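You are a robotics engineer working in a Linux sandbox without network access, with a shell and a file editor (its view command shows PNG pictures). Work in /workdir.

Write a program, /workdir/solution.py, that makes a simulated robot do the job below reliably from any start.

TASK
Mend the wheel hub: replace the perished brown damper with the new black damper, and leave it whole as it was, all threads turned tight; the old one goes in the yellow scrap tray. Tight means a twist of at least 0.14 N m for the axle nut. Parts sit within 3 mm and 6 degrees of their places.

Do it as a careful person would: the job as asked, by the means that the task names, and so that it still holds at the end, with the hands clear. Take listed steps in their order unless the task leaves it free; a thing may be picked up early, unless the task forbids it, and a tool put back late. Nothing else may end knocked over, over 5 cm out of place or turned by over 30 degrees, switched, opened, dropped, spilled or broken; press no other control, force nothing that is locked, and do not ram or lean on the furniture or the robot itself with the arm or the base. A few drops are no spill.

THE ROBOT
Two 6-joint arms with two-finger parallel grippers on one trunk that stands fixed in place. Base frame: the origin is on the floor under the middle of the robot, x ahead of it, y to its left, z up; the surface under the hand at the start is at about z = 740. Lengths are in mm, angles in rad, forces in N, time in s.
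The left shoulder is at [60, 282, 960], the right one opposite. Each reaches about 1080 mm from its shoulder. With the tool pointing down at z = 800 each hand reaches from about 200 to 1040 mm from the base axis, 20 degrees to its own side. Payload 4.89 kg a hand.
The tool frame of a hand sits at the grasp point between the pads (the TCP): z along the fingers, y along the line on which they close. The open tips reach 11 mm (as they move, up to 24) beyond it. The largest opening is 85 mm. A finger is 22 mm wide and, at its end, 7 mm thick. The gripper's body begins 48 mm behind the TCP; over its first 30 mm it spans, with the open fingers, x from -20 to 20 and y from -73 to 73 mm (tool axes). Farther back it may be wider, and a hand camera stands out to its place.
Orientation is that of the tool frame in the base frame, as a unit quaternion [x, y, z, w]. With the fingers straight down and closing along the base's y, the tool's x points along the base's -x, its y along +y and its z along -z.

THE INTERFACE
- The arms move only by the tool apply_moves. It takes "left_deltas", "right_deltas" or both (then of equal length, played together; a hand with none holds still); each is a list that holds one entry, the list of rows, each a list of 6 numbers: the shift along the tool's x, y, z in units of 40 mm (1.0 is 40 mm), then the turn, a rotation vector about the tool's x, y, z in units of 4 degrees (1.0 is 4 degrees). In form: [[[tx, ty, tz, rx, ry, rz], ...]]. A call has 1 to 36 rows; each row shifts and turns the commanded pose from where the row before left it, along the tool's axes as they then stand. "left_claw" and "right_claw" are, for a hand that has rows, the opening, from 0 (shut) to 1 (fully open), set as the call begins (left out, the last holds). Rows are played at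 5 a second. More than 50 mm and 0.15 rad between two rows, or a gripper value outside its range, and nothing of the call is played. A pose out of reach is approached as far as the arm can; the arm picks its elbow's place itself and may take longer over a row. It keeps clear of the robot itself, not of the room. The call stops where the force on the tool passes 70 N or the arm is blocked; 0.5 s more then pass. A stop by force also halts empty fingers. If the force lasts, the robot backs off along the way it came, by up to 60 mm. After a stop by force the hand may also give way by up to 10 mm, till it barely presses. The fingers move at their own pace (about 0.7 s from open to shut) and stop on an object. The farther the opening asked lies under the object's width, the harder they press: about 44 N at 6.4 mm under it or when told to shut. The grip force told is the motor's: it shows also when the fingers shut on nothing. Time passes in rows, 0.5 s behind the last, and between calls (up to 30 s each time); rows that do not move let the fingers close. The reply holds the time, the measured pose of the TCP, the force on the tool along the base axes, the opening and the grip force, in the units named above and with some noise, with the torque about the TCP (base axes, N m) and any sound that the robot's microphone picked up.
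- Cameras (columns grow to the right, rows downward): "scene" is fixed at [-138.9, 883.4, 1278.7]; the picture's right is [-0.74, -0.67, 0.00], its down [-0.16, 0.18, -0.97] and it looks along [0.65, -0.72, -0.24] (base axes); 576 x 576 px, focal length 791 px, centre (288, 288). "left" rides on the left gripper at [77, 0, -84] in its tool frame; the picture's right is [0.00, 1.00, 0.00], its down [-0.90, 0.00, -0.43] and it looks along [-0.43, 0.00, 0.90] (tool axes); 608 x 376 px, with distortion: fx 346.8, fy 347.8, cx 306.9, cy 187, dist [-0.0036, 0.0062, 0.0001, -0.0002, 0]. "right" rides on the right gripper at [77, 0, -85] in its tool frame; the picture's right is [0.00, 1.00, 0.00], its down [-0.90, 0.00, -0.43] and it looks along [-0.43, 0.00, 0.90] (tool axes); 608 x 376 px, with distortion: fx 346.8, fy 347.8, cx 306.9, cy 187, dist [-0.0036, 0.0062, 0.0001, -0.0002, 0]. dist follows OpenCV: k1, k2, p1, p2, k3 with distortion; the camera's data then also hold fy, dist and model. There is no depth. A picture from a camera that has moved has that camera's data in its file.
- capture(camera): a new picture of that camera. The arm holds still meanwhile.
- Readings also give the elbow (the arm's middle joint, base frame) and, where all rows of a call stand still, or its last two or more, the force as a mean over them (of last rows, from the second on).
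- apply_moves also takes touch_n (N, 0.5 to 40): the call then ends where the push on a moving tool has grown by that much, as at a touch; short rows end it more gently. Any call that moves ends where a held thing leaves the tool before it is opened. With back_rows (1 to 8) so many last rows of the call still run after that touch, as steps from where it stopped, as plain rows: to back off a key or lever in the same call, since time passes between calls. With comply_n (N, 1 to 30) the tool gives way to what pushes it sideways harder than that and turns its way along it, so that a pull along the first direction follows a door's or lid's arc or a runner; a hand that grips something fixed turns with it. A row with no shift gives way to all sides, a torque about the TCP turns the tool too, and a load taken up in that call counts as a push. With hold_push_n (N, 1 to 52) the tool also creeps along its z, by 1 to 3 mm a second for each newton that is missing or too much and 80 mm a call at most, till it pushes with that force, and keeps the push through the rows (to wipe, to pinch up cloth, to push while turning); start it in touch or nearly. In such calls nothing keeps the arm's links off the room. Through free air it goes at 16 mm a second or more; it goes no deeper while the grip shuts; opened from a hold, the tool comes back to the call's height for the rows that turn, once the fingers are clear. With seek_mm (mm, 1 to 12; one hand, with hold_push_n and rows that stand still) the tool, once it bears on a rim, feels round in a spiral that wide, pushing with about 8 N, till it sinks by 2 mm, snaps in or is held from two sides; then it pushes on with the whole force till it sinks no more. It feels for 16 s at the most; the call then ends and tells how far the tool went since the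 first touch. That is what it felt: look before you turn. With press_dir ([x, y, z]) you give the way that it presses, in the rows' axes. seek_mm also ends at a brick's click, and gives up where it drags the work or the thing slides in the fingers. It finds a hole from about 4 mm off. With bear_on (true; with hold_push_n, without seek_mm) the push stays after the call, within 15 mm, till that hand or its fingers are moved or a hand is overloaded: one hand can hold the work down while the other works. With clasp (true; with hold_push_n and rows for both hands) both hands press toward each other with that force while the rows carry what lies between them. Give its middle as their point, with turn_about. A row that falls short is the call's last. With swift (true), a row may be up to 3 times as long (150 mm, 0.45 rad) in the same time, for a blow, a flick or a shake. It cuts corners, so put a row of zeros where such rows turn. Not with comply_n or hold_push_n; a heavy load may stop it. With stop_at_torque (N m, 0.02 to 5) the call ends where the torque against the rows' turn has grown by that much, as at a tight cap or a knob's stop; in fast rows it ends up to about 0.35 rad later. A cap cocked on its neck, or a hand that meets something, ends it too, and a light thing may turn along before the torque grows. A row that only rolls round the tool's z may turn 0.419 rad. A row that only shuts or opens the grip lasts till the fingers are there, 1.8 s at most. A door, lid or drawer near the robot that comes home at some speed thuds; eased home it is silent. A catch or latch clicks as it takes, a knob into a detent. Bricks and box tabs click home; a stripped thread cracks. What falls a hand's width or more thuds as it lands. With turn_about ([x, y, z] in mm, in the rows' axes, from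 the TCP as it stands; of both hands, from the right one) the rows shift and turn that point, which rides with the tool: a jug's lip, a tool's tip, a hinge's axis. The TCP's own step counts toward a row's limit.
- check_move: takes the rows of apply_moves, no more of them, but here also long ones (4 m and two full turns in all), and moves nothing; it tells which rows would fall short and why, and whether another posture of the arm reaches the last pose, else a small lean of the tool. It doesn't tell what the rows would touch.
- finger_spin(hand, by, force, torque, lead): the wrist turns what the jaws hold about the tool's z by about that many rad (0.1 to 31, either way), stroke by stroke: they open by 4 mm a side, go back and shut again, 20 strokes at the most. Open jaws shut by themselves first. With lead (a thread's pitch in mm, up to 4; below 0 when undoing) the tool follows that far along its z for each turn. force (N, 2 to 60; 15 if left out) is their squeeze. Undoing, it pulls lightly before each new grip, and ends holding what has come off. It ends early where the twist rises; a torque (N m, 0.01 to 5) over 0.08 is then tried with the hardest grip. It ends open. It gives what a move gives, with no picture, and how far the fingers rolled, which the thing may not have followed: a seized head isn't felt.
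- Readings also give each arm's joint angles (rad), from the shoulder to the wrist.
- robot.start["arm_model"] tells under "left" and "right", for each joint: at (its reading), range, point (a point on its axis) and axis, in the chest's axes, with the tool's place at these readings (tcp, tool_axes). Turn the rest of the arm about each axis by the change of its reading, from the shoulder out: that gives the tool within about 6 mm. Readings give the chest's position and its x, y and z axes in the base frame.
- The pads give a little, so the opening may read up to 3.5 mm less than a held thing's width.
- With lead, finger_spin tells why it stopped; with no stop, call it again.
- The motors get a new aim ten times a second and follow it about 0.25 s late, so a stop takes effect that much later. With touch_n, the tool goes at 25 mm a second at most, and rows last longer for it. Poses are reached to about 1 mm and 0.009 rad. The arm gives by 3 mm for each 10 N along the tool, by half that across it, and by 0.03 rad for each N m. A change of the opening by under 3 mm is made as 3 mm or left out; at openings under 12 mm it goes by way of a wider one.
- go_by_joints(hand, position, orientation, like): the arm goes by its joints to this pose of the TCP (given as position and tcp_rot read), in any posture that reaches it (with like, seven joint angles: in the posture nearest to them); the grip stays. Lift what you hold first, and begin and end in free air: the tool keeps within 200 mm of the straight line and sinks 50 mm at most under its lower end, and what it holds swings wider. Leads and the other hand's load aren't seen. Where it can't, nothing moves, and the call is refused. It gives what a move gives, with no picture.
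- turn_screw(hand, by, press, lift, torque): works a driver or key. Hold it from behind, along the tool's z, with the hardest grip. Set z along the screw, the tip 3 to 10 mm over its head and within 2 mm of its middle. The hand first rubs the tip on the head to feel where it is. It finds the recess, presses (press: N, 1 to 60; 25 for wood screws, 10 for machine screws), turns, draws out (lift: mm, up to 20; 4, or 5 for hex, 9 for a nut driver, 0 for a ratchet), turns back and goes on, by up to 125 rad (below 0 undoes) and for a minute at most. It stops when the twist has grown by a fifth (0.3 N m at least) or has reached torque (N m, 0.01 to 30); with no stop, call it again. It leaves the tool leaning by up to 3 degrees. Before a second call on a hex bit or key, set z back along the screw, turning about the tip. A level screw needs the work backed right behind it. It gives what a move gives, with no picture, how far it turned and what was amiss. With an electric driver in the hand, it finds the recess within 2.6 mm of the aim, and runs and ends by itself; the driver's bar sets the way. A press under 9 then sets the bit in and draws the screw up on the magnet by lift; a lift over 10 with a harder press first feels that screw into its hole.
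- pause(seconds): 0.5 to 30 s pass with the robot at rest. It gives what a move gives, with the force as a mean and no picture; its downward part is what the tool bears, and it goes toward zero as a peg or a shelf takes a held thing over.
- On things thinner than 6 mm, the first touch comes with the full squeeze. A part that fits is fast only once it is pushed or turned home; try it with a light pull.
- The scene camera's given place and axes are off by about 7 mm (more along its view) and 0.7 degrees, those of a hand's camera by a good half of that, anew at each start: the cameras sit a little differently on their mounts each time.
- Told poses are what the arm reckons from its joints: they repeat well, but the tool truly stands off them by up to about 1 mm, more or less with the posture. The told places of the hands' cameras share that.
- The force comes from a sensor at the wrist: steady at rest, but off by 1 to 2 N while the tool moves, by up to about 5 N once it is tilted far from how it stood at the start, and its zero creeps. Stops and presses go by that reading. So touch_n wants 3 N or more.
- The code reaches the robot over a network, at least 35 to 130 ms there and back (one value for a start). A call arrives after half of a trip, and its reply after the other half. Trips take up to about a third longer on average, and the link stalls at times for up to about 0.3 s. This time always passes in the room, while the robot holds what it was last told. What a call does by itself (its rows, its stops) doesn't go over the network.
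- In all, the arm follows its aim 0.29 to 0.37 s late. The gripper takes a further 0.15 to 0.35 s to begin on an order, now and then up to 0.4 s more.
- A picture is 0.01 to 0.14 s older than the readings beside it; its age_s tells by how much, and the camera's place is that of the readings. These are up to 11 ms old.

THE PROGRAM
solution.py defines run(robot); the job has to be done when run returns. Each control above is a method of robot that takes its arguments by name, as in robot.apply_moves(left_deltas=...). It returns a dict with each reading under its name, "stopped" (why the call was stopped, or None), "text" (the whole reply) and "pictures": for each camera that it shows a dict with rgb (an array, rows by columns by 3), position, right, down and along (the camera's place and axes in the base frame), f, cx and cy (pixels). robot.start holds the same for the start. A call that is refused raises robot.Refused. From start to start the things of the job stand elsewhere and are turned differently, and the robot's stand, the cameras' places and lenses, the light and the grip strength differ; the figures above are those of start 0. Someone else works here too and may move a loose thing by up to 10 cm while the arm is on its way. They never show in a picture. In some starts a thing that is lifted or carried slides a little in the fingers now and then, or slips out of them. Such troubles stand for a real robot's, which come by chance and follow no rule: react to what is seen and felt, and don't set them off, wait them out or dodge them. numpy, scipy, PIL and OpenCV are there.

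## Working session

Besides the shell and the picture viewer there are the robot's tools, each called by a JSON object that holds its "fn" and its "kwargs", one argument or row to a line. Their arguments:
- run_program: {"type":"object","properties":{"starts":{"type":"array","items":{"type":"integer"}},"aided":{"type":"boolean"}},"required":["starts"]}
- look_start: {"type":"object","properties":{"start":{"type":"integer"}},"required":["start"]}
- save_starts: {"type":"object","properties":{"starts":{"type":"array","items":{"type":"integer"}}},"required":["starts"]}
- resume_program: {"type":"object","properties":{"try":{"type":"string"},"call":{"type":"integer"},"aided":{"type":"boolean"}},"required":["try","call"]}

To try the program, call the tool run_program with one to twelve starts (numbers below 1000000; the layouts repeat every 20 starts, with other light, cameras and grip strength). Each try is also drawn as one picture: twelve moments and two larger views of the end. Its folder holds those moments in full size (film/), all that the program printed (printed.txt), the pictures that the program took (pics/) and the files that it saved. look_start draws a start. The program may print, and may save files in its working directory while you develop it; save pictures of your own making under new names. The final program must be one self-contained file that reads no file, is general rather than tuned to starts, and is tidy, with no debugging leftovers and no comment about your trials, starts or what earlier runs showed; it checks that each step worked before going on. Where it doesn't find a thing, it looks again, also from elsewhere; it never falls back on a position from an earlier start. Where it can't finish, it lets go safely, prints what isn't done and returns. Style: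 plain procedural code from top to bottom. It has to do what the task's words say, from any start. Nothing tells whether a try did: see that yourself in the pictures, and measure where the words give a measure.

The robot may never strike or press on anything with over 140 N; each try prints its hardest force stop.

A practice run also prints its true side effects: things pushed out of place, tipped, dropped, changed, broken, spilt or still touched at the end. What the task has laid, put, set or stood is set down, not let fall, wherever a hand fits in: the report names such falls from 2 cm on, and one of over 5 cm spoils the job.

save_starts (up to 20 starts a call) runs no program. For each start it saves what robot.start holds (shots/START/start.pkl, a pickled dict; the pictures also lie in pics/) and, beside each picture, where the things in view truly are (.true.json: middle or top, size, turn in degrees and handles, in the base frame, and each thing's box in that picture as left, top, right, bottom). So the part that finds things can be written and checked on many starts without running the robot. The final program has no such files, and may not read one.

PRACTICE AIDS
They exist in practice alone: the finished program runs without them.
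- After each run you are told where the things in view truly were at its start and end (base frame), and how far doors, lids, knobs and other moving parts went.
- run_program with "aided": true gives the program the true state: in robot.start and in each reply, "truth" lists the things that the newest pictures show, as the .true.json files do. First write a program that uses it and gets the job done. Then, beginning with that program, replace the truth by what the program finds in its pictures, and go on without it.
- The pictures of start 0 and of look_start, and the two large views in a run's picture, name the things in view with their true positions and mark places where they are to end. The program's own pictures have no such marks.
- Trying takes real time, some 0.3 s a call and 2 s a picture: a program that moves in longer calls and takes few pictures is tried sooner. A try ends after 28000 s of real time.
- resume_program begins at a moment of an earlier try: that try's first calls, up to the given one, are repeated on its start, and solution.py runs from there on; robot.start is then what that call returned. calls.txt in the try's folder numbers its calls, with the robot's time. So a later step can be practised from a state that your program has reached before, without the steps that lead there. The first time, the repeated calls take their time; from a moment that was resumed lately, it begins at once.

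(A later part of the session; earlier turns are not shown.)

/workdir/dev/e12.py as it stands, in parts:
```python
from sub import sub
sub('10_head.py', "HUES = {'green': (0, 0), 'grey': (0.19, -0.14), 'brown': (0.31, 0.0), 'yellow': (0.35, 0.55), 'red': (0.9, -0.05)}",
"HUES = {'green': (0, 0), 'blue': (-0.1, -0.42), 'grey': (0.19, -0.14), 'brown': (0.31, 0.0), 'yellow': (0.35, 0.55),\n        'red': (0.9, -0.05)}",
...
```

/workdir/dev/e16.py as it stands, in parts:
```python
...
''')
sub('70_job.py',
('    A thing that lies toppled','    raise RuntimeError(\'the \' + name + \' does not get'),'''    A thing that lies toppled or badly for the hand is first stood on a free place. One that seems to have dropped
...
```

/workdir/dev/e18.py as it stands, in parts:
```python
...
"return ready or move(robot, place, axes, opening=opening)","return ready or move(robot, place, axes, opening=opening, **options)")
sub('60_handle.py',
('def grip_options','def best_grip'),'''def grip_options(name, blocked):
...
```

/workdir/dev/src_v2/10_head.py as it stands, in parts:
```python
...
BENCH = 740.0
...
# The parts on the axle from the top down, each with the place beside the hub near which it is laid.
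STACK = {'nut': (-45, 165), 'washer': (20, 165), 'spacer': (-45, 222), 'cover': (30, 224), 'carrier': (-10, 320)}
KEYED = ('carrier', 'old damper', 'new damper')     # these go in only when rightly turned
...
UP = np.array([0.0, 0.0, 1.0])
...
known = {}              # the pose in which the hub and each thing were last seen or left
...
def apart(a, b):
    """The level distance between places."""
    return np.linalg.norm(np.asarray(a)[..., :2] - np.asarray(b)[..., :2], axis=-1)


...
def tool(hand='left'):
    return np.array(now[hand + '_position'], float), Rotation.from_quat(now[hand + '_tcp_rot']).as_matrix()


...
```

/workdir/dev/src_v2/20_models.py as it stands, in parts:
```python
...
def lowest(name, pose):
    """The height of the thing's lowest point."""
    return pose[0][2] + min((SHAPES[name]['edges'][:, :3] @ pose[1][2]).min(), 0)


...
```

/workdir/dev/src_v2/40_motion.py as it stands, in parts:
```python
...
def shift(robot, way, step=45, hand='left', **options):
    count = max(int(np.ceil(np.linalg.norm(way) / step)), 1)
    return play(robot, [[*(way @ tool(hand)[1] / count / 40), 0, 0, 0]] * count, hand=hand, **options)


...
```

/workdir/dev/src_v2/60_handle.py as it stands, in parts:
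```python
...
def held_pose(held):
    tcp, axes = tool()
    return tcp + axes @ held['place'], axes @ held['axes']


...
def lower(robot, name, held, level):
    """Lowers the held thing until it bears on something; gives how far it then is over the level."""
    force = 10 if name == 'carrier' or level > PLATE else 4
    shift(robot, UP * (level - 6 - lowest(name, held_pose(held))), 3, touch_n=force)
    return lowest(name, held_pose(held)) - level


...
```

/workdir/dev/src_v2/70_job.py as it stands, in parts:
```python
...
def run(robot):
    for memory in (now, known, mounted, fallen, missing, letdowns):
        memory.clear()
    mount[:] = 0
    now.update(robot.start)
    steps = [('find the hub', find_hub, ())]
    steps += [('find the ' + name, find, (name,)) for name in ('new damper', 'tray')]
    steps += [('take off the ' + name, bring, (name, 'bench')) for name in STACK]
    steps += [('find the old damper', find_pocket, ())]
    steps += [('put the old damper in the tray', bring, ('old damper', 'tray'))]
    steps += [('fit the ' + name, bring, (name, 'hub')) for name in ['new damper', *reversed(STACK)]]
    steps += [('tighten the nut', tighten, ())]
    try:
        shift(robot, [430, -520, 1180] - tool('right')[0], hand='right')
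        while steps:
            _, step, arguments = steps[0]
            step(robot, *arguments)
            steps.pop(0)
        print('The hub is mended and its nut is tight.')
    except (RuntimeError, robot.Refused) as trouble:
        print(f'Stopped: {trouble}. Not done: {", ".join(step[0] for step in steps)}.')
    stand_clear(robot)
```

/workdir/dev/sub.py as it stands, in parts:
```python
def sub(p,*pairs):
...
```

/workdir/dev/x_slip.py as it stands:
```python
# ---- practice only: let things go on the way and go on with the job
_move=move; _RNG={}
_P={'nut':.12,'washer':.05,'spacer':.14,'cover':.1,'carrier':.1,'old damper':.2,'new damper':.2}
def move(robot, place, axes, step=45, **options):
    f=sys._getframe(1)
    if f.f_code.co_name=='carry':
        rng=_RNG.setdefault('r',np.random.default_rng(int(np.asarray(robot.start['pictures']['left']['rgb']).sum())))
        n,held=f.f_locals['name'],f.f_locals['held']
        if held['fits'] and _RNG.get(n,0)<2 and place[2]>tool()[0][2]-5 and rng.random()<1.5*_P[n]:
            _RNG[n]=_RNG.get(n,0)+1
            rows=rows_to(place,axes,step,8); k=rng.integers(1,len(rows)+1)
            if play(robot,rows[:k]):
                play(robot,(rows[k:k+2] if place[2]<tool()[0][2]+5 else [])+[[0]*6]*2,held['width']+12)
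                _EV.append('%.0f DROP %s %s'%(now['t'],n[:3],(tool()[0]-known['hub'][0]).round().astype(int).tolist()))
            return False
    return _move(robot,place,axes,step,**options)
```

{"fn": "run_program", "kwargs": {
  "starts": [61,68,69,71,72,73,75,76,77,78,79,80],
  "aided": true
}}

```text
start 61: the program ran to its end; ended at 555 s after 388 calls; force stops 0; side effects: none; picture: runs/024_start61/film.png
truly, at the start (base frame, mm): black damper middle [309.0, 96.0, 753.0], turned 145.0 degrees; sprocket carrier middle [487.0, 205.0, 836.0], turned -90.0 degrees; dust cover middle [487.0, 205.0, 867.0], turned -90.0 degrees; axle spacer middle [487.0, 205.0, 882.0], turned -90.0 degrees; thick washer middle [487.0, 205.0, 893.0], turned -90.0 degrees; axle nut middle [487.0, 205.0, 900.0], turned -90.0 degrees; hub scrap top [515.0, 25.0, 744.0], turned -176.0 degrees; yellow scrap tray middle [515.0, 25.0, 757.0], turned -176.0 degrees; ribbed board middle [347.0, 405.0, 748.0], turned -90.0 degrees
truly, at the end (base frame, mm): sprocket carrier middle [487.0, 205.0, 836.0], turned -90.0 degrees; dust cover middle [488.0, 205.0, 867.0], turned -30.0 degrees; axle spacer middle [487.0, 205.0, 882.0], turned -91.0 degrees; thick washer middle [487.0, 205.0, 893.0], turned -90.0 degrees; axle nut middle [487.0, 205.0, 900.0], turned 54.0 degrees; perished brown damper middle [517.0, 26.0, 757.0], turned 96.0 degrees; hub scrap top [515.0, 25.0, 744.0], turned -176.0 degrees; leaflet middle [722.0, 276.0, 873.0], turned -89.0 degrees; yellow scrap tray middle [515.0, 25.0, 757.0], turned -176.0 degrees; ribbed board middle [347.0, 405.0, 748.0], turned -90.0 degrees; green roller middle [437.0, -370.0, 758.0], turned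 -90.0 degrees
The hub is mended and its nut is tight.
t 555.1 twist 0.23

start 68: the program ran to its end; ended at 566 s after 417 calls; force stops 0; side effects: none; picture: runs/024_start68/film.png
truly, at the start (base frame, mm): black damper middle [307.0, -97.0, 753.0], turned 128.0 degrees; sprocket carrier middle [437.0, 205.0, 836.0], turned -90.0 degrees; dust cover middle [437.0, 205.0, 867.0], turned -90.0 degrees; axle spacer middle [437.0, 205.0, 882.0], turned -90.0 degrees; thick washer middle [437.0, 205.0, 893.0], turned -90.0 degrees; axle nut middle [437.0, 205.0, 900.0], turned -90.0 degrees; hub scrap top [436.0, 1.0, 744.0], turned -10.0 degrees; leaflet middle [662.0, 325.0, 873.0], turned -91.0 degrees; yellow scrap tray middle [436.0, 1.0, 757.0], turned -10.0 degrees; ribbed board middle [297.0, 405.0, 748.0], turned -90.0 degrees
truly, at the end (base frame, mm): sprocket carrier middle [438.0, 205.0, 836.0], turned -90.0 degrees; dust cover middle [437.0, 205.0, 867.0], turned -30.0 degrees; axle spacer middle [437.0, 205.0, 882.0], turned -91.0 degrees; thick washer middle [437.0, 205.0, 893.0], turned -91.0 degrees; axle nut middle [437.0, 205.0, 900.0], turned 11.0 degrees; perished brown damper middle [435.0, 0.0, 757.0], turned -101.0 degrees; hub scrap top [436.0, 1.0, 744.0], turned -10.0 degrees; leaflet middle [662.0, 325.0, 873.0], turned -91.0 degrees; yellow scrap tray middle [436.0, 1.0, 757.0], turned -10.0 degrees; ribbed board middle [297.0, 405.0, 748.0], turned -90.0 degrees; leaflet middle [686.0, -535.0, 873.0], turned -90.0 degrees; green roller middle [452.0, -370.0, 758.0], turned -90.0 degrees
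The hub is mended and its nut is tight.
t 565.9 twist 0.33

start 69: the program ran to its end; ended at 681 s after 443 calls; force stops 0; side effects: none; picture: runs/024_start69/film.png
truly, at the start (base frame, mm): black damper middle [591.0, -185.0, 753.0], turned 173.0 degrees; sprocket carrier middle [787.0, 5.0, 836.0], turned -90.0 degrees; dust cover middle [787.0, 5.0, 867.0], turned -90.0 degrees; axle spacer middle [787.0, 5.0, 882.0], turned -90.0 degrees; thick washer middle [787.0, 5.0, 893.0], turned -90.0 degrees; axle nut middle [787.0, 5.0, 900.0], turned -90.0 degrees; hub scrap top [795.0, -181.0, 744.0], turned 44.0 degrees; ribbed board middle [647.0, 205.0, 748.0], turned -90.0 degrees
truly, at the end (base frame, mm): sprocket carrier middle [787.0, 5.0, 836.0], turned -89.0 degrees; dust cover middle [787.0, 6.0, 867.0], turned -31.0 degrees; axle spacer middle [787.0, 5.0, 882.0], turned -54.0 degrees; thick washer middle [787.0, 5.0, 893.0], turned -91.0 degrees; axle nut middle [787.0, 5.0, 900.0], turned 56.0 degrees; perished brown damper middle [795.0, -181.0, 757.0], turned 138.0 degrees; hub scrap top [795.0, -181.0, 744.0], turned 44.0 degrees; leaflet middle [1005.0, 93.0, 873.0], turned -87.0 degrees; yellow scrap tray middle [795.0, -181.0, 757.0], turned 44.0 degrees; ribbed board middle [647.0, 205.0, 748.0], turned -90.0 degrees
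The hub is mended and its nut is tight.
t 681.2 347 feel_home carrier; 396 SLIP spacer [ -6.  27. 212.] T[769.0, 92.0] z748.0 y-38 t0; twist 0.25

start 71: the program ran to its end; ended at 614 s after 461 calls; force stops 0; side effects: none; picture: runs/024_start71/film.png
truly, at the start (base frame, mm): black damper middle [520.0, 183.0, 753.0], turned -145.0 degrees; sprocket carrier middle [487.0, 305.0, 836.0], turned -90.0 degrees; dust cover middle [487.0, 305.0, 867.0], turned -90.0 degrees; axle spacer middle [487.0, 305.0, 882.0], turned -90.0 degrees; thick washer middle [487.0, 305.0, 893.0], turned -90.0 degrees; axle nut middle [487.0, 305.0, 900.0], turned -90.0 degrees; hub scrap top [394.0, 51.0, 744.0], turned 170.0 degrees; yellow scrap tray middle [394.0, 51.0, 757.0], turned 170.0 degrees; ribbed board middle [347.0, 505.0, 748.0], turned -90.0 degrees
truly, at the end (base frame, mm): sprocket carrier middle [487.0, 305.0, 836.0], turned -90.0 degrees; dust cover middle [487.0, 305.0, 867.0], turned -32.0 degrees; axle spacer middle [487.0, 305.0, 882.0], turned -89.0 degrees; thick washer middle [487.0, 305.0, 893.0], turned -90.0 degrees; axle nut middle [487.0, 305.0, 900.0], turned 138.0 degrees; perished brown damper middle [395.0, 51.0, 757.0], turned -100.0 degrees; leaflet middle [704.0, 359.0, 873.0], turned -93.0 degrees; ribbed board middle [347.0, 505.0, 748.0], turned -90.0 degrees; yellow scrap tray middle [394.0, 51.0, 757.0], turned 170.0 degrees; white slide middle [352.0, -585.0, 757.0], turned 0.0 degrees; ramp plate middle [499.0, -635.0, 764.0], turned -65.0 degrees; white slide middle [352.0, -635.0, 757.0], turned 0.0 degrees
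The hub is mended and its nut is tight.
t 614.3 twist 0.24

start 72: the program ran to its end; ended at 581 s after 401 calls; force stops 0; side effects: none; picture: runs/024_start72/film.png
truly, at the start (base frame, mm): black damper middle [365.0, 121.0, 753.0], turned -37.0 degrees; sprocket carrier middle [537.0, 305.0, 836.0], turned -90.0 degrees; dust cover middle [537.0, 305.0, 867.0], turned -90.0 degrees; axle spacer middle [537.0, 305.0, 882.0], turned -90.0 degrees; thick washer middle [537.0, 305.0, 893.0], turned -90.0 degrees; axle nut middle [537.0, 305.0, 900.0], turned -90.0 degrees; hub scrap top [514.0, 95.0, 744.0], turned -87.0 degrees; yellow scrap tray middle [514.0, 95.0, 757.0], turned -87.0 degrees; green roller middle [487.0, -200.0, 758.0], turned -90.0 degrees; green roller middle [422.0, -200.0, 758.0], turned -90.0 degrees; green roller middle [552.0, -200.0, 758.0], turned -90.0 degrees; leaflet middle [768.0, 375.0, 873.0], turned -92.0 degrees; ribbed board middle [397.0, 505.0, 748.0], turned -90.0 degrees
truly, at the end (base frame, mm): sprocket carrier middle [537.0, 305.0, 836.0], turned -90.0 degrees; dust cover middle [537.0, 305.0, 867.0], turned -89.0 degrees; axle spacer middle [537.0, 305.0, 882.0], turned -91.0 degrees; thick washer middle [537.0, 305.0, 893.0], turned -91.0 degrees; axle nut middle [537.0, 305.0, 900.0], turned 179.0 degrees; perished brown damper middle [515.0, 95.0, 757.0], turned -172.0 degrees; hub scrap top [514.0, 95.0, 744.0], turned -87.0 degrees; leaflet middle [768.0, 375.0, 873.0], turned -92.0 degrees; yellow scrap tray middle [514.0, 95.0, 757.0], turned -87.0 degrees; ribbed board middle [397.0, 505.0, 748.0], turned -90.0 degrees; white slide middle [402.0, -585.0, 757.0],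 turned 0.0 degrees; white slide middle [402.0, -635.0, 757.0], turned 0.0 degrees
The hub is mended and its nut is tight.
t 581.4 twist 0.23

start 73: the program ran to its end; ended at 585 s after 422 calls; force stops 1, the hardest at 70 N; side effects: none; picture: runs/024_start73/film.png
truly, at the start (base frame, mm): black damper middle [280.0, 214.0, 753.0], turned -27.0 degrees; black damper middle [399.0, 255.0, 815.0], turned -180.0 degrees; sprocket carrier middle [437.0, 255.0, 836.0], turned -90.0 degrees; dust cover middle [437.0, 255.0, 867.0], turned -90.0 degrees; axle spacer middle [437.0, 255.0, 882.0], turned -90.0 degrees; thick washer middle [437.0, 255.0, 893.0], turned -90.0 degrees; axle nut middle [437.0, 255.0, 900.0], turned -90.0 degrees; perished brown damper middle [437.0, 217.0, 815.0], turned -90.0 degrees; hub scrap top [305.0, -16.0, 744.0], turned 63.0 degrees; leaflet middle [681.0, 399.0, 873.0], turned -89.0 degrees
truly, at the end (base frame, mm): black damper middle [437.0, 217.0, 815.0], turned -90.0 degrees; black damper middle [399.0, 255.0, 815.0], turned -180.0 degrees; sprocket carrier middle [437.0, 256.0, 836.0], turned -90.0 degrees; dust cover middle [438.0, 255.0, 867.0], turned -32.0 degrees; axle spacer middle [437.0, 255.0, 882.0], turned -89.0 degrees; thick washer middle [437.0, 255.0, 893.0], turned -89.0 degrees; axle nut middle [437.0, 255.0, 900.0], turned 135.0 degrees; perished brown damper middle [303.0, -17.0, 757.0], turned 153.0 degrees; hub scrap top [305.0, -16.0, 744.0], turned 63.0 degrees; leaflet middle [681.0, 399.0, 873.0], turned -89.0 degrees; ribbed board middle [297.0, 455.0, 748.0], turned -90.0 degrees; yellow scrap tray middle [305.0, -16.0, 757.0], turned 63.0 degrees;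 leaflet middle [686.0, -485.0, 873.0], turned -90.0 degrees
The hub is mended and its nut is tight.
t 585.3 twist 0.24

start 75: the program ran to its end; ended at 553 s after 401 calls; force stops 0; side effects: none; picture: runs/024_start75/film.png
truly, at the start (base frame, mm): black damper middle [460.0, 45.0, 753.0], turned 95.0 degrees; sprocket carrier middle [587.0, 205.0, 836.0], turned -90.0 degrees; dust cover middle [587.0, 205.0, 867.0], turned -90.0 degrees; axle spacer middle [587.0, 205.0, 882.0], turned -90.0 degrees; thick washer middle [587.0, 205.0, 893.0], turned -90.0 degrees; axle nut middle [587.0, 205.0, 900.0], turned -90.0 degrees; hub scrap top [627.0, -45.0, 744.0], turned -90.0 degrees; yellow scrap tray middle [627.0, -45.0, 757.0], turned -90.0 degrees; green roller middle [537.0, -300.0, 758.0], turned -90.0 degrees; green roller middle [602.0, -300.0, 758.0], turned -90.0 degrees; green roller middle [472.0, -300.0, 758.0], turned -90.0 degrees; roller board middle [537.0, -335.0, 746.0], turned -90.0 degrees; green roller middle [537.0, -370.0, 758.0], turned -90.0 degrees; green roller middle [602.0, -370.0, 758.0], turned -90.0 degrees; green roller middle [472.0, -370.0, 758.0], turned -90.0 degrees; ribbed board middle [447.0, 405.0, 748.0], turned -90.0 degrees
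truly, at the end (base frame, mm): sprocket carrier middle [587.0, 206.0, 836.0], turned -90.0 degrees; dust cover middle [587.0, 205.0, 867.0], turned -30.0 degrees; axle spacer middle [587.0, 205.0, 882.0], turned -90.0 degrees; thick washer middle [587.0, 205.0, 893.0], turned -89.0 degrees; axle nut middle [587.0, 205.0, 900.0], turned 60.0 degrees; perished brown damper middle [625.0, -45.0, 757.0], turned 180.0 degrees; hub scrap top [627.0, -45.0, 744.0], turned -90.0 degrees; leaflet middle [808.0, 322.0, 873.0], turned -91.0 degrees; ribbed board middle [447.0, 405.0, 748.0], turned -90.0 degrees; yellow scrap tray middle [627.0, -45.0, 757.0], turned -90.0 degrees
The hub is mended and its nut is tight.
t 552.7 twist 0.27

start 76: the program ran to its end; ended at 590 s after 409 calls; force stops 0; side effects: none; picture: runs/024_start76/film.png
truly, at the start (base frame, mm): black damper middle [554.0, 46.0, 753.0], turned -37.0 degrees; sprocket carrier middle [737.0, 55.0, 836.0], turned -90.0 degrees; dust cover middle [737.0, 55.0, 867.0], turned -90.0 degrees; axle spacer middle [737.0, 55.0, 882.0], turned -90.0 degrees; thick washer middle [737.0, 55.0, 893.0], turned -90.0 degrees; axle nut middle [737.0, 55.0, 900.0], turned -90.0 degrees; hub scrap top [777.0, -195.0, 744.0], turned -90.0 degrees; ribbed board middle [597.0, 255.0, 748.0], turned -90.0 degrees
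truly, at the end (base frame, mm): sprocket carrier middle [737.0, 56.0, 836.0], turned -90.0 degrees; dust cover middle [737.0, 55.0, 867.0], turned -31.0 degrees; axle spacer middle [737.0, 55.0, 882.0], turned -90.0 degrees; thick washer middle [737.0, 55.0, 893.0], turned -92.0 degrees; axle nut middle [737.0, 55.0, 900.0], turned 9.0 degrees; perished brown damper middle [776.0, -197.0, 757.0], turned 174.0 degrees; hub scrap top [777.0, -195.0, 744.0], turned -90.0 degrees; leaflet middle [963.0, 202.0, 873.0], turned -85.0 degrees; ribbed board middle [597.0, 255.0, 748.0], turned -90.0 degrees; yellow scrap tray middle [777.0, -195.0, 757.0], turned -90.0 degrees
The hub is mended and its nut is tight.
t 590.1 twist 0.27

start 77: the program ran to its end; ended at 598 s after 401 calls; force stops 0; side effects: none; picture: runs/024_start77/film.png
truly, at the start (base frame, mm): black damper middle [495.0, 110.0, 753.0], turned -118.0 degrees; sprocket carrier middle [487.0, 305.0, 836.0], turned -90.0 degrees; dust cover middle [487.0, 305.0, 867.0], turned -90.0 degrees; axle spacer middle [487.0, 305.0, 882.0], turned -90.0 degrees; thick washer middle [487.0, 305.0, 893.0], turned -90.0 degrees; axle nut middle [487.0, 305.0, 900.0], turned -90.0 degrees; hub scrap top [324.0, 211.0, 744.0], turned 9.0 degrees; ribbed board middle [347.0, 505.0, 748.0], turned -90.0 degrees; leaflet middle [694.0, 435.0, 873.0], turned -90.0 degrees
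truly, at the end (base frame, mm): sprocket carrier middle [487.0, 305.0, 836.0], turned -90.0 degrees; dust cover middle [487.0, 305.0, 867.0], turned -31.0 degrees; axle spacer middle [488.0, 305.0, 882.0], turned -90.0 degrees; thick washer middle [488.0, 305.0, 893.0], turned -90.0 degrees; axle nut middle [487.0, 305.0, 900.0], turned 134.0 degrees; perished brown damper middle [324.0, 208.0, 757.0], turned 99.0 degrees; hub scrap top [324.0, 211.0, 744.0], turned 9.0 degrees; leaflet middle [694.0, 435.0, 873.0], turned -90.0 degrees; yellow scrap tray middle [324.0, 211.0, 757.0], turned 9.0 degrees; white slide middle [352.0, -585.0, 757.0], turned 0.0 degrees; ramp plate middle [499.0, -635.0, 764.0], turned -65.0 degrees; white slide middle [352.0, -635.0, 757.0], turned 0.0 degrees
The hub is mended and its nut is tight.
t 598.2 twist 0.29

start 78: the program ran to its end; ended at 601 s after 440 calls; force stops 0; side effects: none; picture: runs/024_start78/film.png
truly, at the start (base frame, mm): black damper middle [608.0, -118.0, 753.0], turned -157.0 degrees; sprocket carrier middle [787.0, 105.0, 836.0], turned -90.0 degrees; dust cover middle [787.0, 105.0, 867.0], turned -90.0 degrees; axle spacer middle [787.0, 105.0, 882.0], turned -90.0 degrees; thick washer middle [787.0, 105.0, 893.0], turned -90.0 degrees; axle nut middle [787.0, 105.0, 900.0], turned -90.0 degrees; hub scrap top [827.0, -145.0, 744.0], turned -90.0 degrees; ribbed board middle [647.0, 305.0, 748.0], turned -90.0 degrees
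truly, at the end (base frame, mm): sprocket carrier middle [788.0, 105.0, 836.0], turned -90.0 degrees; dust cover middle [788.0, 105.0, 867.0], turned -31.0 degrees; axle spacer middle [787.0, 105.0, 882.0], turned -90.0 degrees; thick washer middle [787.0, 105.0, 893.0], turned -82.0 degrees; axle nut middle [787.0, 105.0, 900.0], turned 9.0 degrees; perished brown damper middle [827.0, -146.0, 757.0], turned 174.0 degrees; hub scrap top [827.0, -145.0, 744.0], turned -90.0 degrees; leaflet middle [997.0, 176.0, 873.0], turned -87.0 degrees; ribbed board middle [647.0, 305.0, 748.0], turned -90.0 degrees; yellow scrap tray middle [827.0, -145.0, 757.0], turned -90.0 degrees
The hub is mended and its nut is tight.
t 601.4 twist 0.28

start 79: the program ran to its end; ended at 573 s after 395 calls; force stops 0; side effects: none; picture: runs/024_start79/film.png
truly, at the start (base frame, mm): black damper middle [501.0, 68.0, 753.0], turned -163.0 degrees; sprocket carrier middle [637.0, 55.0, 836.0], turned -90.0 degrees; dust cover middle [637.0, 55.0, 867.0], turned -90.0 degrees; axle spacer middle [637.0, 55.0, 882.0], turned -90.0 degrees; thick washer middle [637.0, 55.0, 893.0], turned -90.0 degrees; axle nut middle [637.0, 55.0, 900.0], turned -90.0 degrees; hub scrap top [548.0, -228.0, 744.0], turned 78.0 degrees; yellow scrap tray middle [548.0, -228.0, 757.0], turned 78.0 degrees; green roller middle [587.0, -450.0, 758.0], turned -90.0 degrees; green roller middle [652.0, -450.0, 758.0], turned -90.0 degrees; ribbed board middle [497.0, 255.0, 748.0], turned -90.0 degrees; green roller middle [522.0, -450.0, 758.0], turned -90.0 degrees; roller board middle [587.0, -485.0, 746.0], turned -90.0 degrees; green roller middle [587.0, -520.0, 758.0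], turned -90.0 degrees; green roller middle [652.0, -520.0, 758.0], turned -90.0 degrees; green roller middle [522.0, -520.0, 758.0], turned -90.0 degrees
truly, at the end (base frame, mm): sprocket carrier middle [637.0, 55.0, 836.0], turned -90.0 degrees; dust cover middle [638.0, 55.0, 867.0], turned -30.0 degrees; axle spacer middle [637.0, 55.0, 882.0], turned -89.0 degrees; thick washer middle [637.0, 55.0, 893.0], turned -90.0 degrees; axle nut middle [637.0, 55.0, 900.0], turned 13.0 degrees; perished brown damper middle [547.0, -228.0, 757.0], turned 168.0 degrees; hub scrap top [548.0, -228.0, 744.0], turned 78.0 degrees; leaflet middle [848.0, 117.0, 873.0], turned -88.0 degrees; ribbed board middle [497.0, 255.0, 748.0], turned -90.0 degrees; yellow scrap tray middle [548.0, -228.0, 757.0], turned 78.0 degrees; green roller middle [522.0, -520.0, 758.0], turned -90.0 degrees; green roller middle [522.0, -450.0, 758.0], turned -90.0 degrees
The hub is mended and its nut is tight.
t 572.5 twist 0.26

start 80: the program ran to its end; ended at 604 s after 423 calls; force stops 0; side effects: none; picture: runs/024_start80/film.png
truly, at the start (base frame, mm): black damper middle [596.0, -42.0, 753.0], turned 70.0 degrees; sprocket carrier middle [737.0, 55.0, 836.0], turned -90.0 degrees; dust cover middle [737.0, 55.0, 867.0], turned -90.0 degrees; axle spacer middle [737.0, 55.0, 882.0], turned -90.0 degrees; thick washer middle [737.0, 55.0, 893.0], turned -90.0 degrees; axle nut middle [737.0, 55.0, 900.0], turned -90.0 degrees; hub scrap top [698.0, -185.0, 744.0], turned -19.0 degrees; yellow scrap tray middle [698.0, -185.0, 757.0], turned -19.0 degrees; green roller middle [622.0, -450.0, 758.0], turned -90.0 degrees; ribbed board middle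 [597.0, 255.0, 748.0], turned -90.0 degrees; green roller middle [687.0, -450.0, 758.0], turned -90.0 degrees
truly, at the end (base frame, mm): sprocket carrier middle [737.0, 54.0, 836.0], turned -90.0 degrees; dust cover middle [736.0, 55.0, 867.0], turned -31.0 degrees; axle spacer middle [738.0, 55.0, 882.0], turned -89.0 degrees; thick washer middle [737.0, 55.0, 893.0], turned -91.0 degrees; axle nut middle [737.0, 55.0, 900.0], turned 43.0 degrees; perished brown damper middle [696.0, -183.0, 757.0], turned -109.0 degrees; hub scrap top [698.0, -185.0, 744.0], turned -19.0 degrees; leaflet middle [954.0, 77.0, 873.0], turned -93.0 degrees; yellow scrap tray middle [698.0, -185.0, 757.0], turned -19.0 degrees; ribbed board middle [597.0, 255.0, 748.0], turned -90.0 degrees
The hub is mended and its nut is tight.
t 604.1 twist 0.31
```

```bash
cd /workdir; grep -B7 -A4 "limit" runs/024_start73/log.txt | cut -c1-190; echo; awk '$1>325 && $1<362' runs/024_start69/log.txt | cut -c1-200 | tail -16; for s in 71 78 80; do echo $s; grep -oP "^\s*\S+ \K\S+ \[[a-z ]*\]" runs/024_start$s/log.txt | sed 's/>[a-z_>]* / /' | uniq -c | awk '{printf "%s %s%s; ",$1,$2,$3}'; echo; done
```

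```text
 158.6 bring>take>move [washer] p[436.6 253.7 926.4] y0 w42.3 g0 F[-0.2, 0.1, 0.8] Mz0.01 T[437.0, 255.0] z891.0 y-90 t0 
 159.8 bring>take>aim>move [washer] p[436.2 253.9 915.1] y-0 w42.3 g0 F[0.1, 0.2, 0.2] Mz0.01 T[437.0, 255.0] z891.0 y-90 t0 
 161.1 bring>take>shift [washer] p[436.4 253.7 913.5] y-0 w42.3 g0 F[0.6, -0.2, 0.6] Mz0.01 T[437.0, 255.0] z891.0 y-90 t0 
 163.2 bring>take>grip [washer] p[436.4 253.7 913.7] y-0 w30.1 g40 F[0.5, -0.2, 0.8] Mz0.00 T[437.0, 254.0] z891.0 y-90 t0 
 164.5 bring>put_down>carry>move [washer] p[436.1 254.  948.4] y-0 w30.1 g40 F[0.3, -0.1, -0.5] Mz-0.01 T[437.0, 255.0] z926.0 y-90 t0 
 166.6 bring>put_down>carry>move [washer] p[455.8 418.6 948.9] y0 w30.1 g40 F[0.3, -0.4, -0.1] Mz0.00 T[456.0, 419.0] z926.0 y-89 t0 
 168.2 bring>put_down>carry>move [washer] p[456.4 419.  783.2] y0 w30.1 g40 F[0.2, 0.1, 0.7] Mz0.01 T[457.0, 420.0] z760.0 y-89 t0 
 170.7 bring>put_down>lower>shift [washer] p[457.7 419.6 764.1] y0 w30.1 g40 F[1.4, 0.5, 1.1] Mz-0.01 T[458.0, 420.0] z741.0 y-89 t1 stops so far: 1, the hardest at 70 N; stopped in row 9 (l
 172.0 bring>put_down>let_go>grip [washer] p[457.4 419.5 763.5] y0 w41.6 g0 F[-0.2, -0.2, 0.1] Mz-0.01 T[458.0, 420.0] z740.0 y-89 t0 stops so far: 1, the hardest at 70 N
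 173.1 bring>put_down>let_go>shift [washer] p[457.4 419.5 803.2] y0 w41.6 g0 F[0.2, -0.1, -0.1] Mz-0.01 T[458.0, 420.0] z740.0 y-89 t0 stops so far: 1, the hardest at 70 N
 174.1 bring>locate>look_closely>hover>travel>move [washer] p[457.6 419.5 834.8] y-0 w41.6 g0 F[0.2, 0.0, 0.1] Mz-0.01 T[458.0, 420.0] z740.0 y-89 t0 stops so far: 1, the hardest at 70 N
 174.1 PIC 15 bring>locate>look_closely washer

 337.7    match carrier 0.62 [787.3   7.8 925.7] y0.2 t0.2 T[787.0, 6.0] z926.0 y-90 t0 (0.0s)
 337.7    match carrier 0.62 [787.2   7.8 926.1] y0.2 t0.1 T[787.0, 6.0] z926.0 y-90 t0 (0.3s)
 339.3 bring>put_in_hub>aim>move [carrier] p[787.7   5.9 971.6] y-0 w42.0 g21 F[-0.3, -0.2, -6.6] Mz0.02 T[787.0, 5.0] z915.0 y-90 t0 
 347.3 bring>put_in_hub>lower>shift [carrier] p[788.7   5.9 872. ] y-0 w42.0 g21 F[-0.2, -1.0, -4.4] Mz0.01 T[788.0, 5.0] z811.0 y-90 t0 stopped in row 36 (left hand): the force on the tool changed by
 349.3 bring>put_in_hub>feel_home>roll [carrier] p[788.6   6.  871.5] y5 w42.0 g22 F[-0.3, -0.4, 3.5] Mz-0.14 T[787.0, 5.0] z811.0 y-89 t0 
 351.5 bring>put_in_hub>let_go>grip [carrier] p[788.5   6.  871.6] y5 w54.8 g0 F[-0.3, 0.1, 0.1] Mz0.00 T[787.0, 5.0] z811.0 y-89 t0 
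 352.7 bring>put_in_hub>let_go>shift [carrier] p[788.3   6.  907.5] y6 w54.8 g0 F[-0.2, -0.1, -0.7] Mz-0.02 T[787.0, 5.0] z811.0 y-89 t0 
 353.9 bring>locate>look_closely>hover>travel>move [carrier] p[786.9   6.5 937.3] y6 w54.5 g0 F[-0.4, -0.8, -0.2] Mz-0.02 T[787.0, 5.0] z811.0 y-89 t0 
 353.9 PIC 37 bring>locate>look_closely carrier
 353.9    seen_at carrier 0.63 [787.8   6.4 811. ] y1.0 t0.0 T[787.0, 5.0] z811.0 y-89 t0 (1.3s)
 356.3 bring>locate>look_closely>hover>travel>rise>shift [cover] p[786.9   6.6 959.6] y6 w54.5 g0 F[-0.6, -0.2, -1.1] Mz-0.01 T[818.0, 230.0] z740.0 y-31 t0 
 358.3 bring>locate>look_closely>hover>travel>move [cover] p[817.8 231.  961.4] y-16 w54.5 g0 F[-0.1, -0.6, -0.4] Mz0.01 T[818.0, 230.0] z740.0 y-31 t0 
 359.7 bring>locate>look_closely>hover>travel>move [cover] p[817.9 232.2 834.5] y-16 w54.5 g0 F[-0.4, -0.4, -0.3] Mz0.00 T[818.0, 230.0] z740.0 y-31 t0 
 359.7 PIC 38 bring>locate>look_closely cover
 359.7    seen_at cover 0.73 [817.2 231.4 740. ] y-0.4 t0.0 T[818.0, 230.0] z740.0 y-31 t0 (0.0s)
 361.4 bring>take>move [cover] p[817.3 231.1 784.4] y-16 w54.5 g0 F[-0.3, -0.2, -0.2] Mz0.01 T[818.0, 230.0] z740.0 y-31 t0 
71
1 shift[]; 6 find_hub[]; 3 find[new; 2 find[tray]; 66 bring[nut]; 15 bring[washer]; 14 bring[spacer]; 17 bring[cover]; 14 bring[carrier]; 3 find_pocket[]; 14 bring[old; 31 bring[new; 16 bring[carrier]; 17 bring[cover]; 15 bring[spacer]; 15 bring[washer]; 22 bring[nut]; 53 tighten[]; 1 tighten[nut]; 8 tighten[]; 1 stand_clear[]; 
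78
1 shift[]; 6 find_hub[]; 3 find[new; 2 find[tray]; 61 bring[nut]; 15 bring[washer]; 15 bring[spacer]; 18 bring[cover]; 14 bring[carrier]; 3 find_pocket[]; 13 bring[old; 15 bring[new; 14 bring[carrier]; 18 bring[cover]; 14 bring[spacer]; 27 bring[washer]; 14 bring[nut]; 60 tighten[]; 2 tighten[nut]; 9 tighten[]; 1 stand_clear[]; 
80
1 shift[]; 6 find_hub[]; 3 find[new; 2 find[tray]; 62 bring[nut]; 14 bring[washer]; 13 bring[spacer]; 16 bring[cover]; 14 bring[carrier]; 3 find_pocket[]; 14 bring[old; 16 bring[new; 16 bring[carrier]; 16 bring[cover]; 13 bring[spacer]; 13 bring[washer]; 24 bring[nut]; 51 tighten[]; 2 tighten[nut]; 8 tighten[]; 1 stand_clear[]; 
```

```bash
cd /workdir/dev; grep "limit" ../runs/024_start73/log.txt | cut -c150-400; cat > e20.py <<'E'
from sub import sub
sub('10_head.py',"'washer': (20, 165), 'spacer': (-45, 222), 'cover': (30, 224)","'washer': (22, 160), 'spacer': (-45, 222), 'cover': (34, 228)")
sub('60_handle.py',
"    shift(robot, UP * (level - 6 - lowest(name, held_pose(held))), 3, touch_n=force)",
"    shift(robot, UP * (level - 6 - lowest(name, held_pose(held))), 3 if level > BENCH else 1.5, touch_n=force)")
sub('70_job.py',"except (RuntimeError, robot.Refused)","except (RuntimeError, ValueError, cv2.error, robot.Refused)")
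E
python3 e20.py; sed -i "s/^_P=.*/_P={'nut':.16,'washer':.06,'spacer':.25,'cover':.12,'carrier':.0,'old damper':.15,'new damper':.25}/" x_slip.py
python3 - <<'E'
s=open('x_slip.py').read()
s=s.replace("and rng.random()<1.5*_P[n]","and rng.random()<2*_P[n]*(.2 if apart(place,known['hub'][0])+apart(tool()[0],known['hub'][0])<9 else 1)")
open('x_slip.py','w').write(s)
E
./build.sh dev/x_slip.py
```

```text
 the hardest at 70 N; stopped in row 9 (left hand): the force on the tool passed its limit at 70 N (the readings are from after the stop); the commanded pose is now the measured one
1352 solution.py
```

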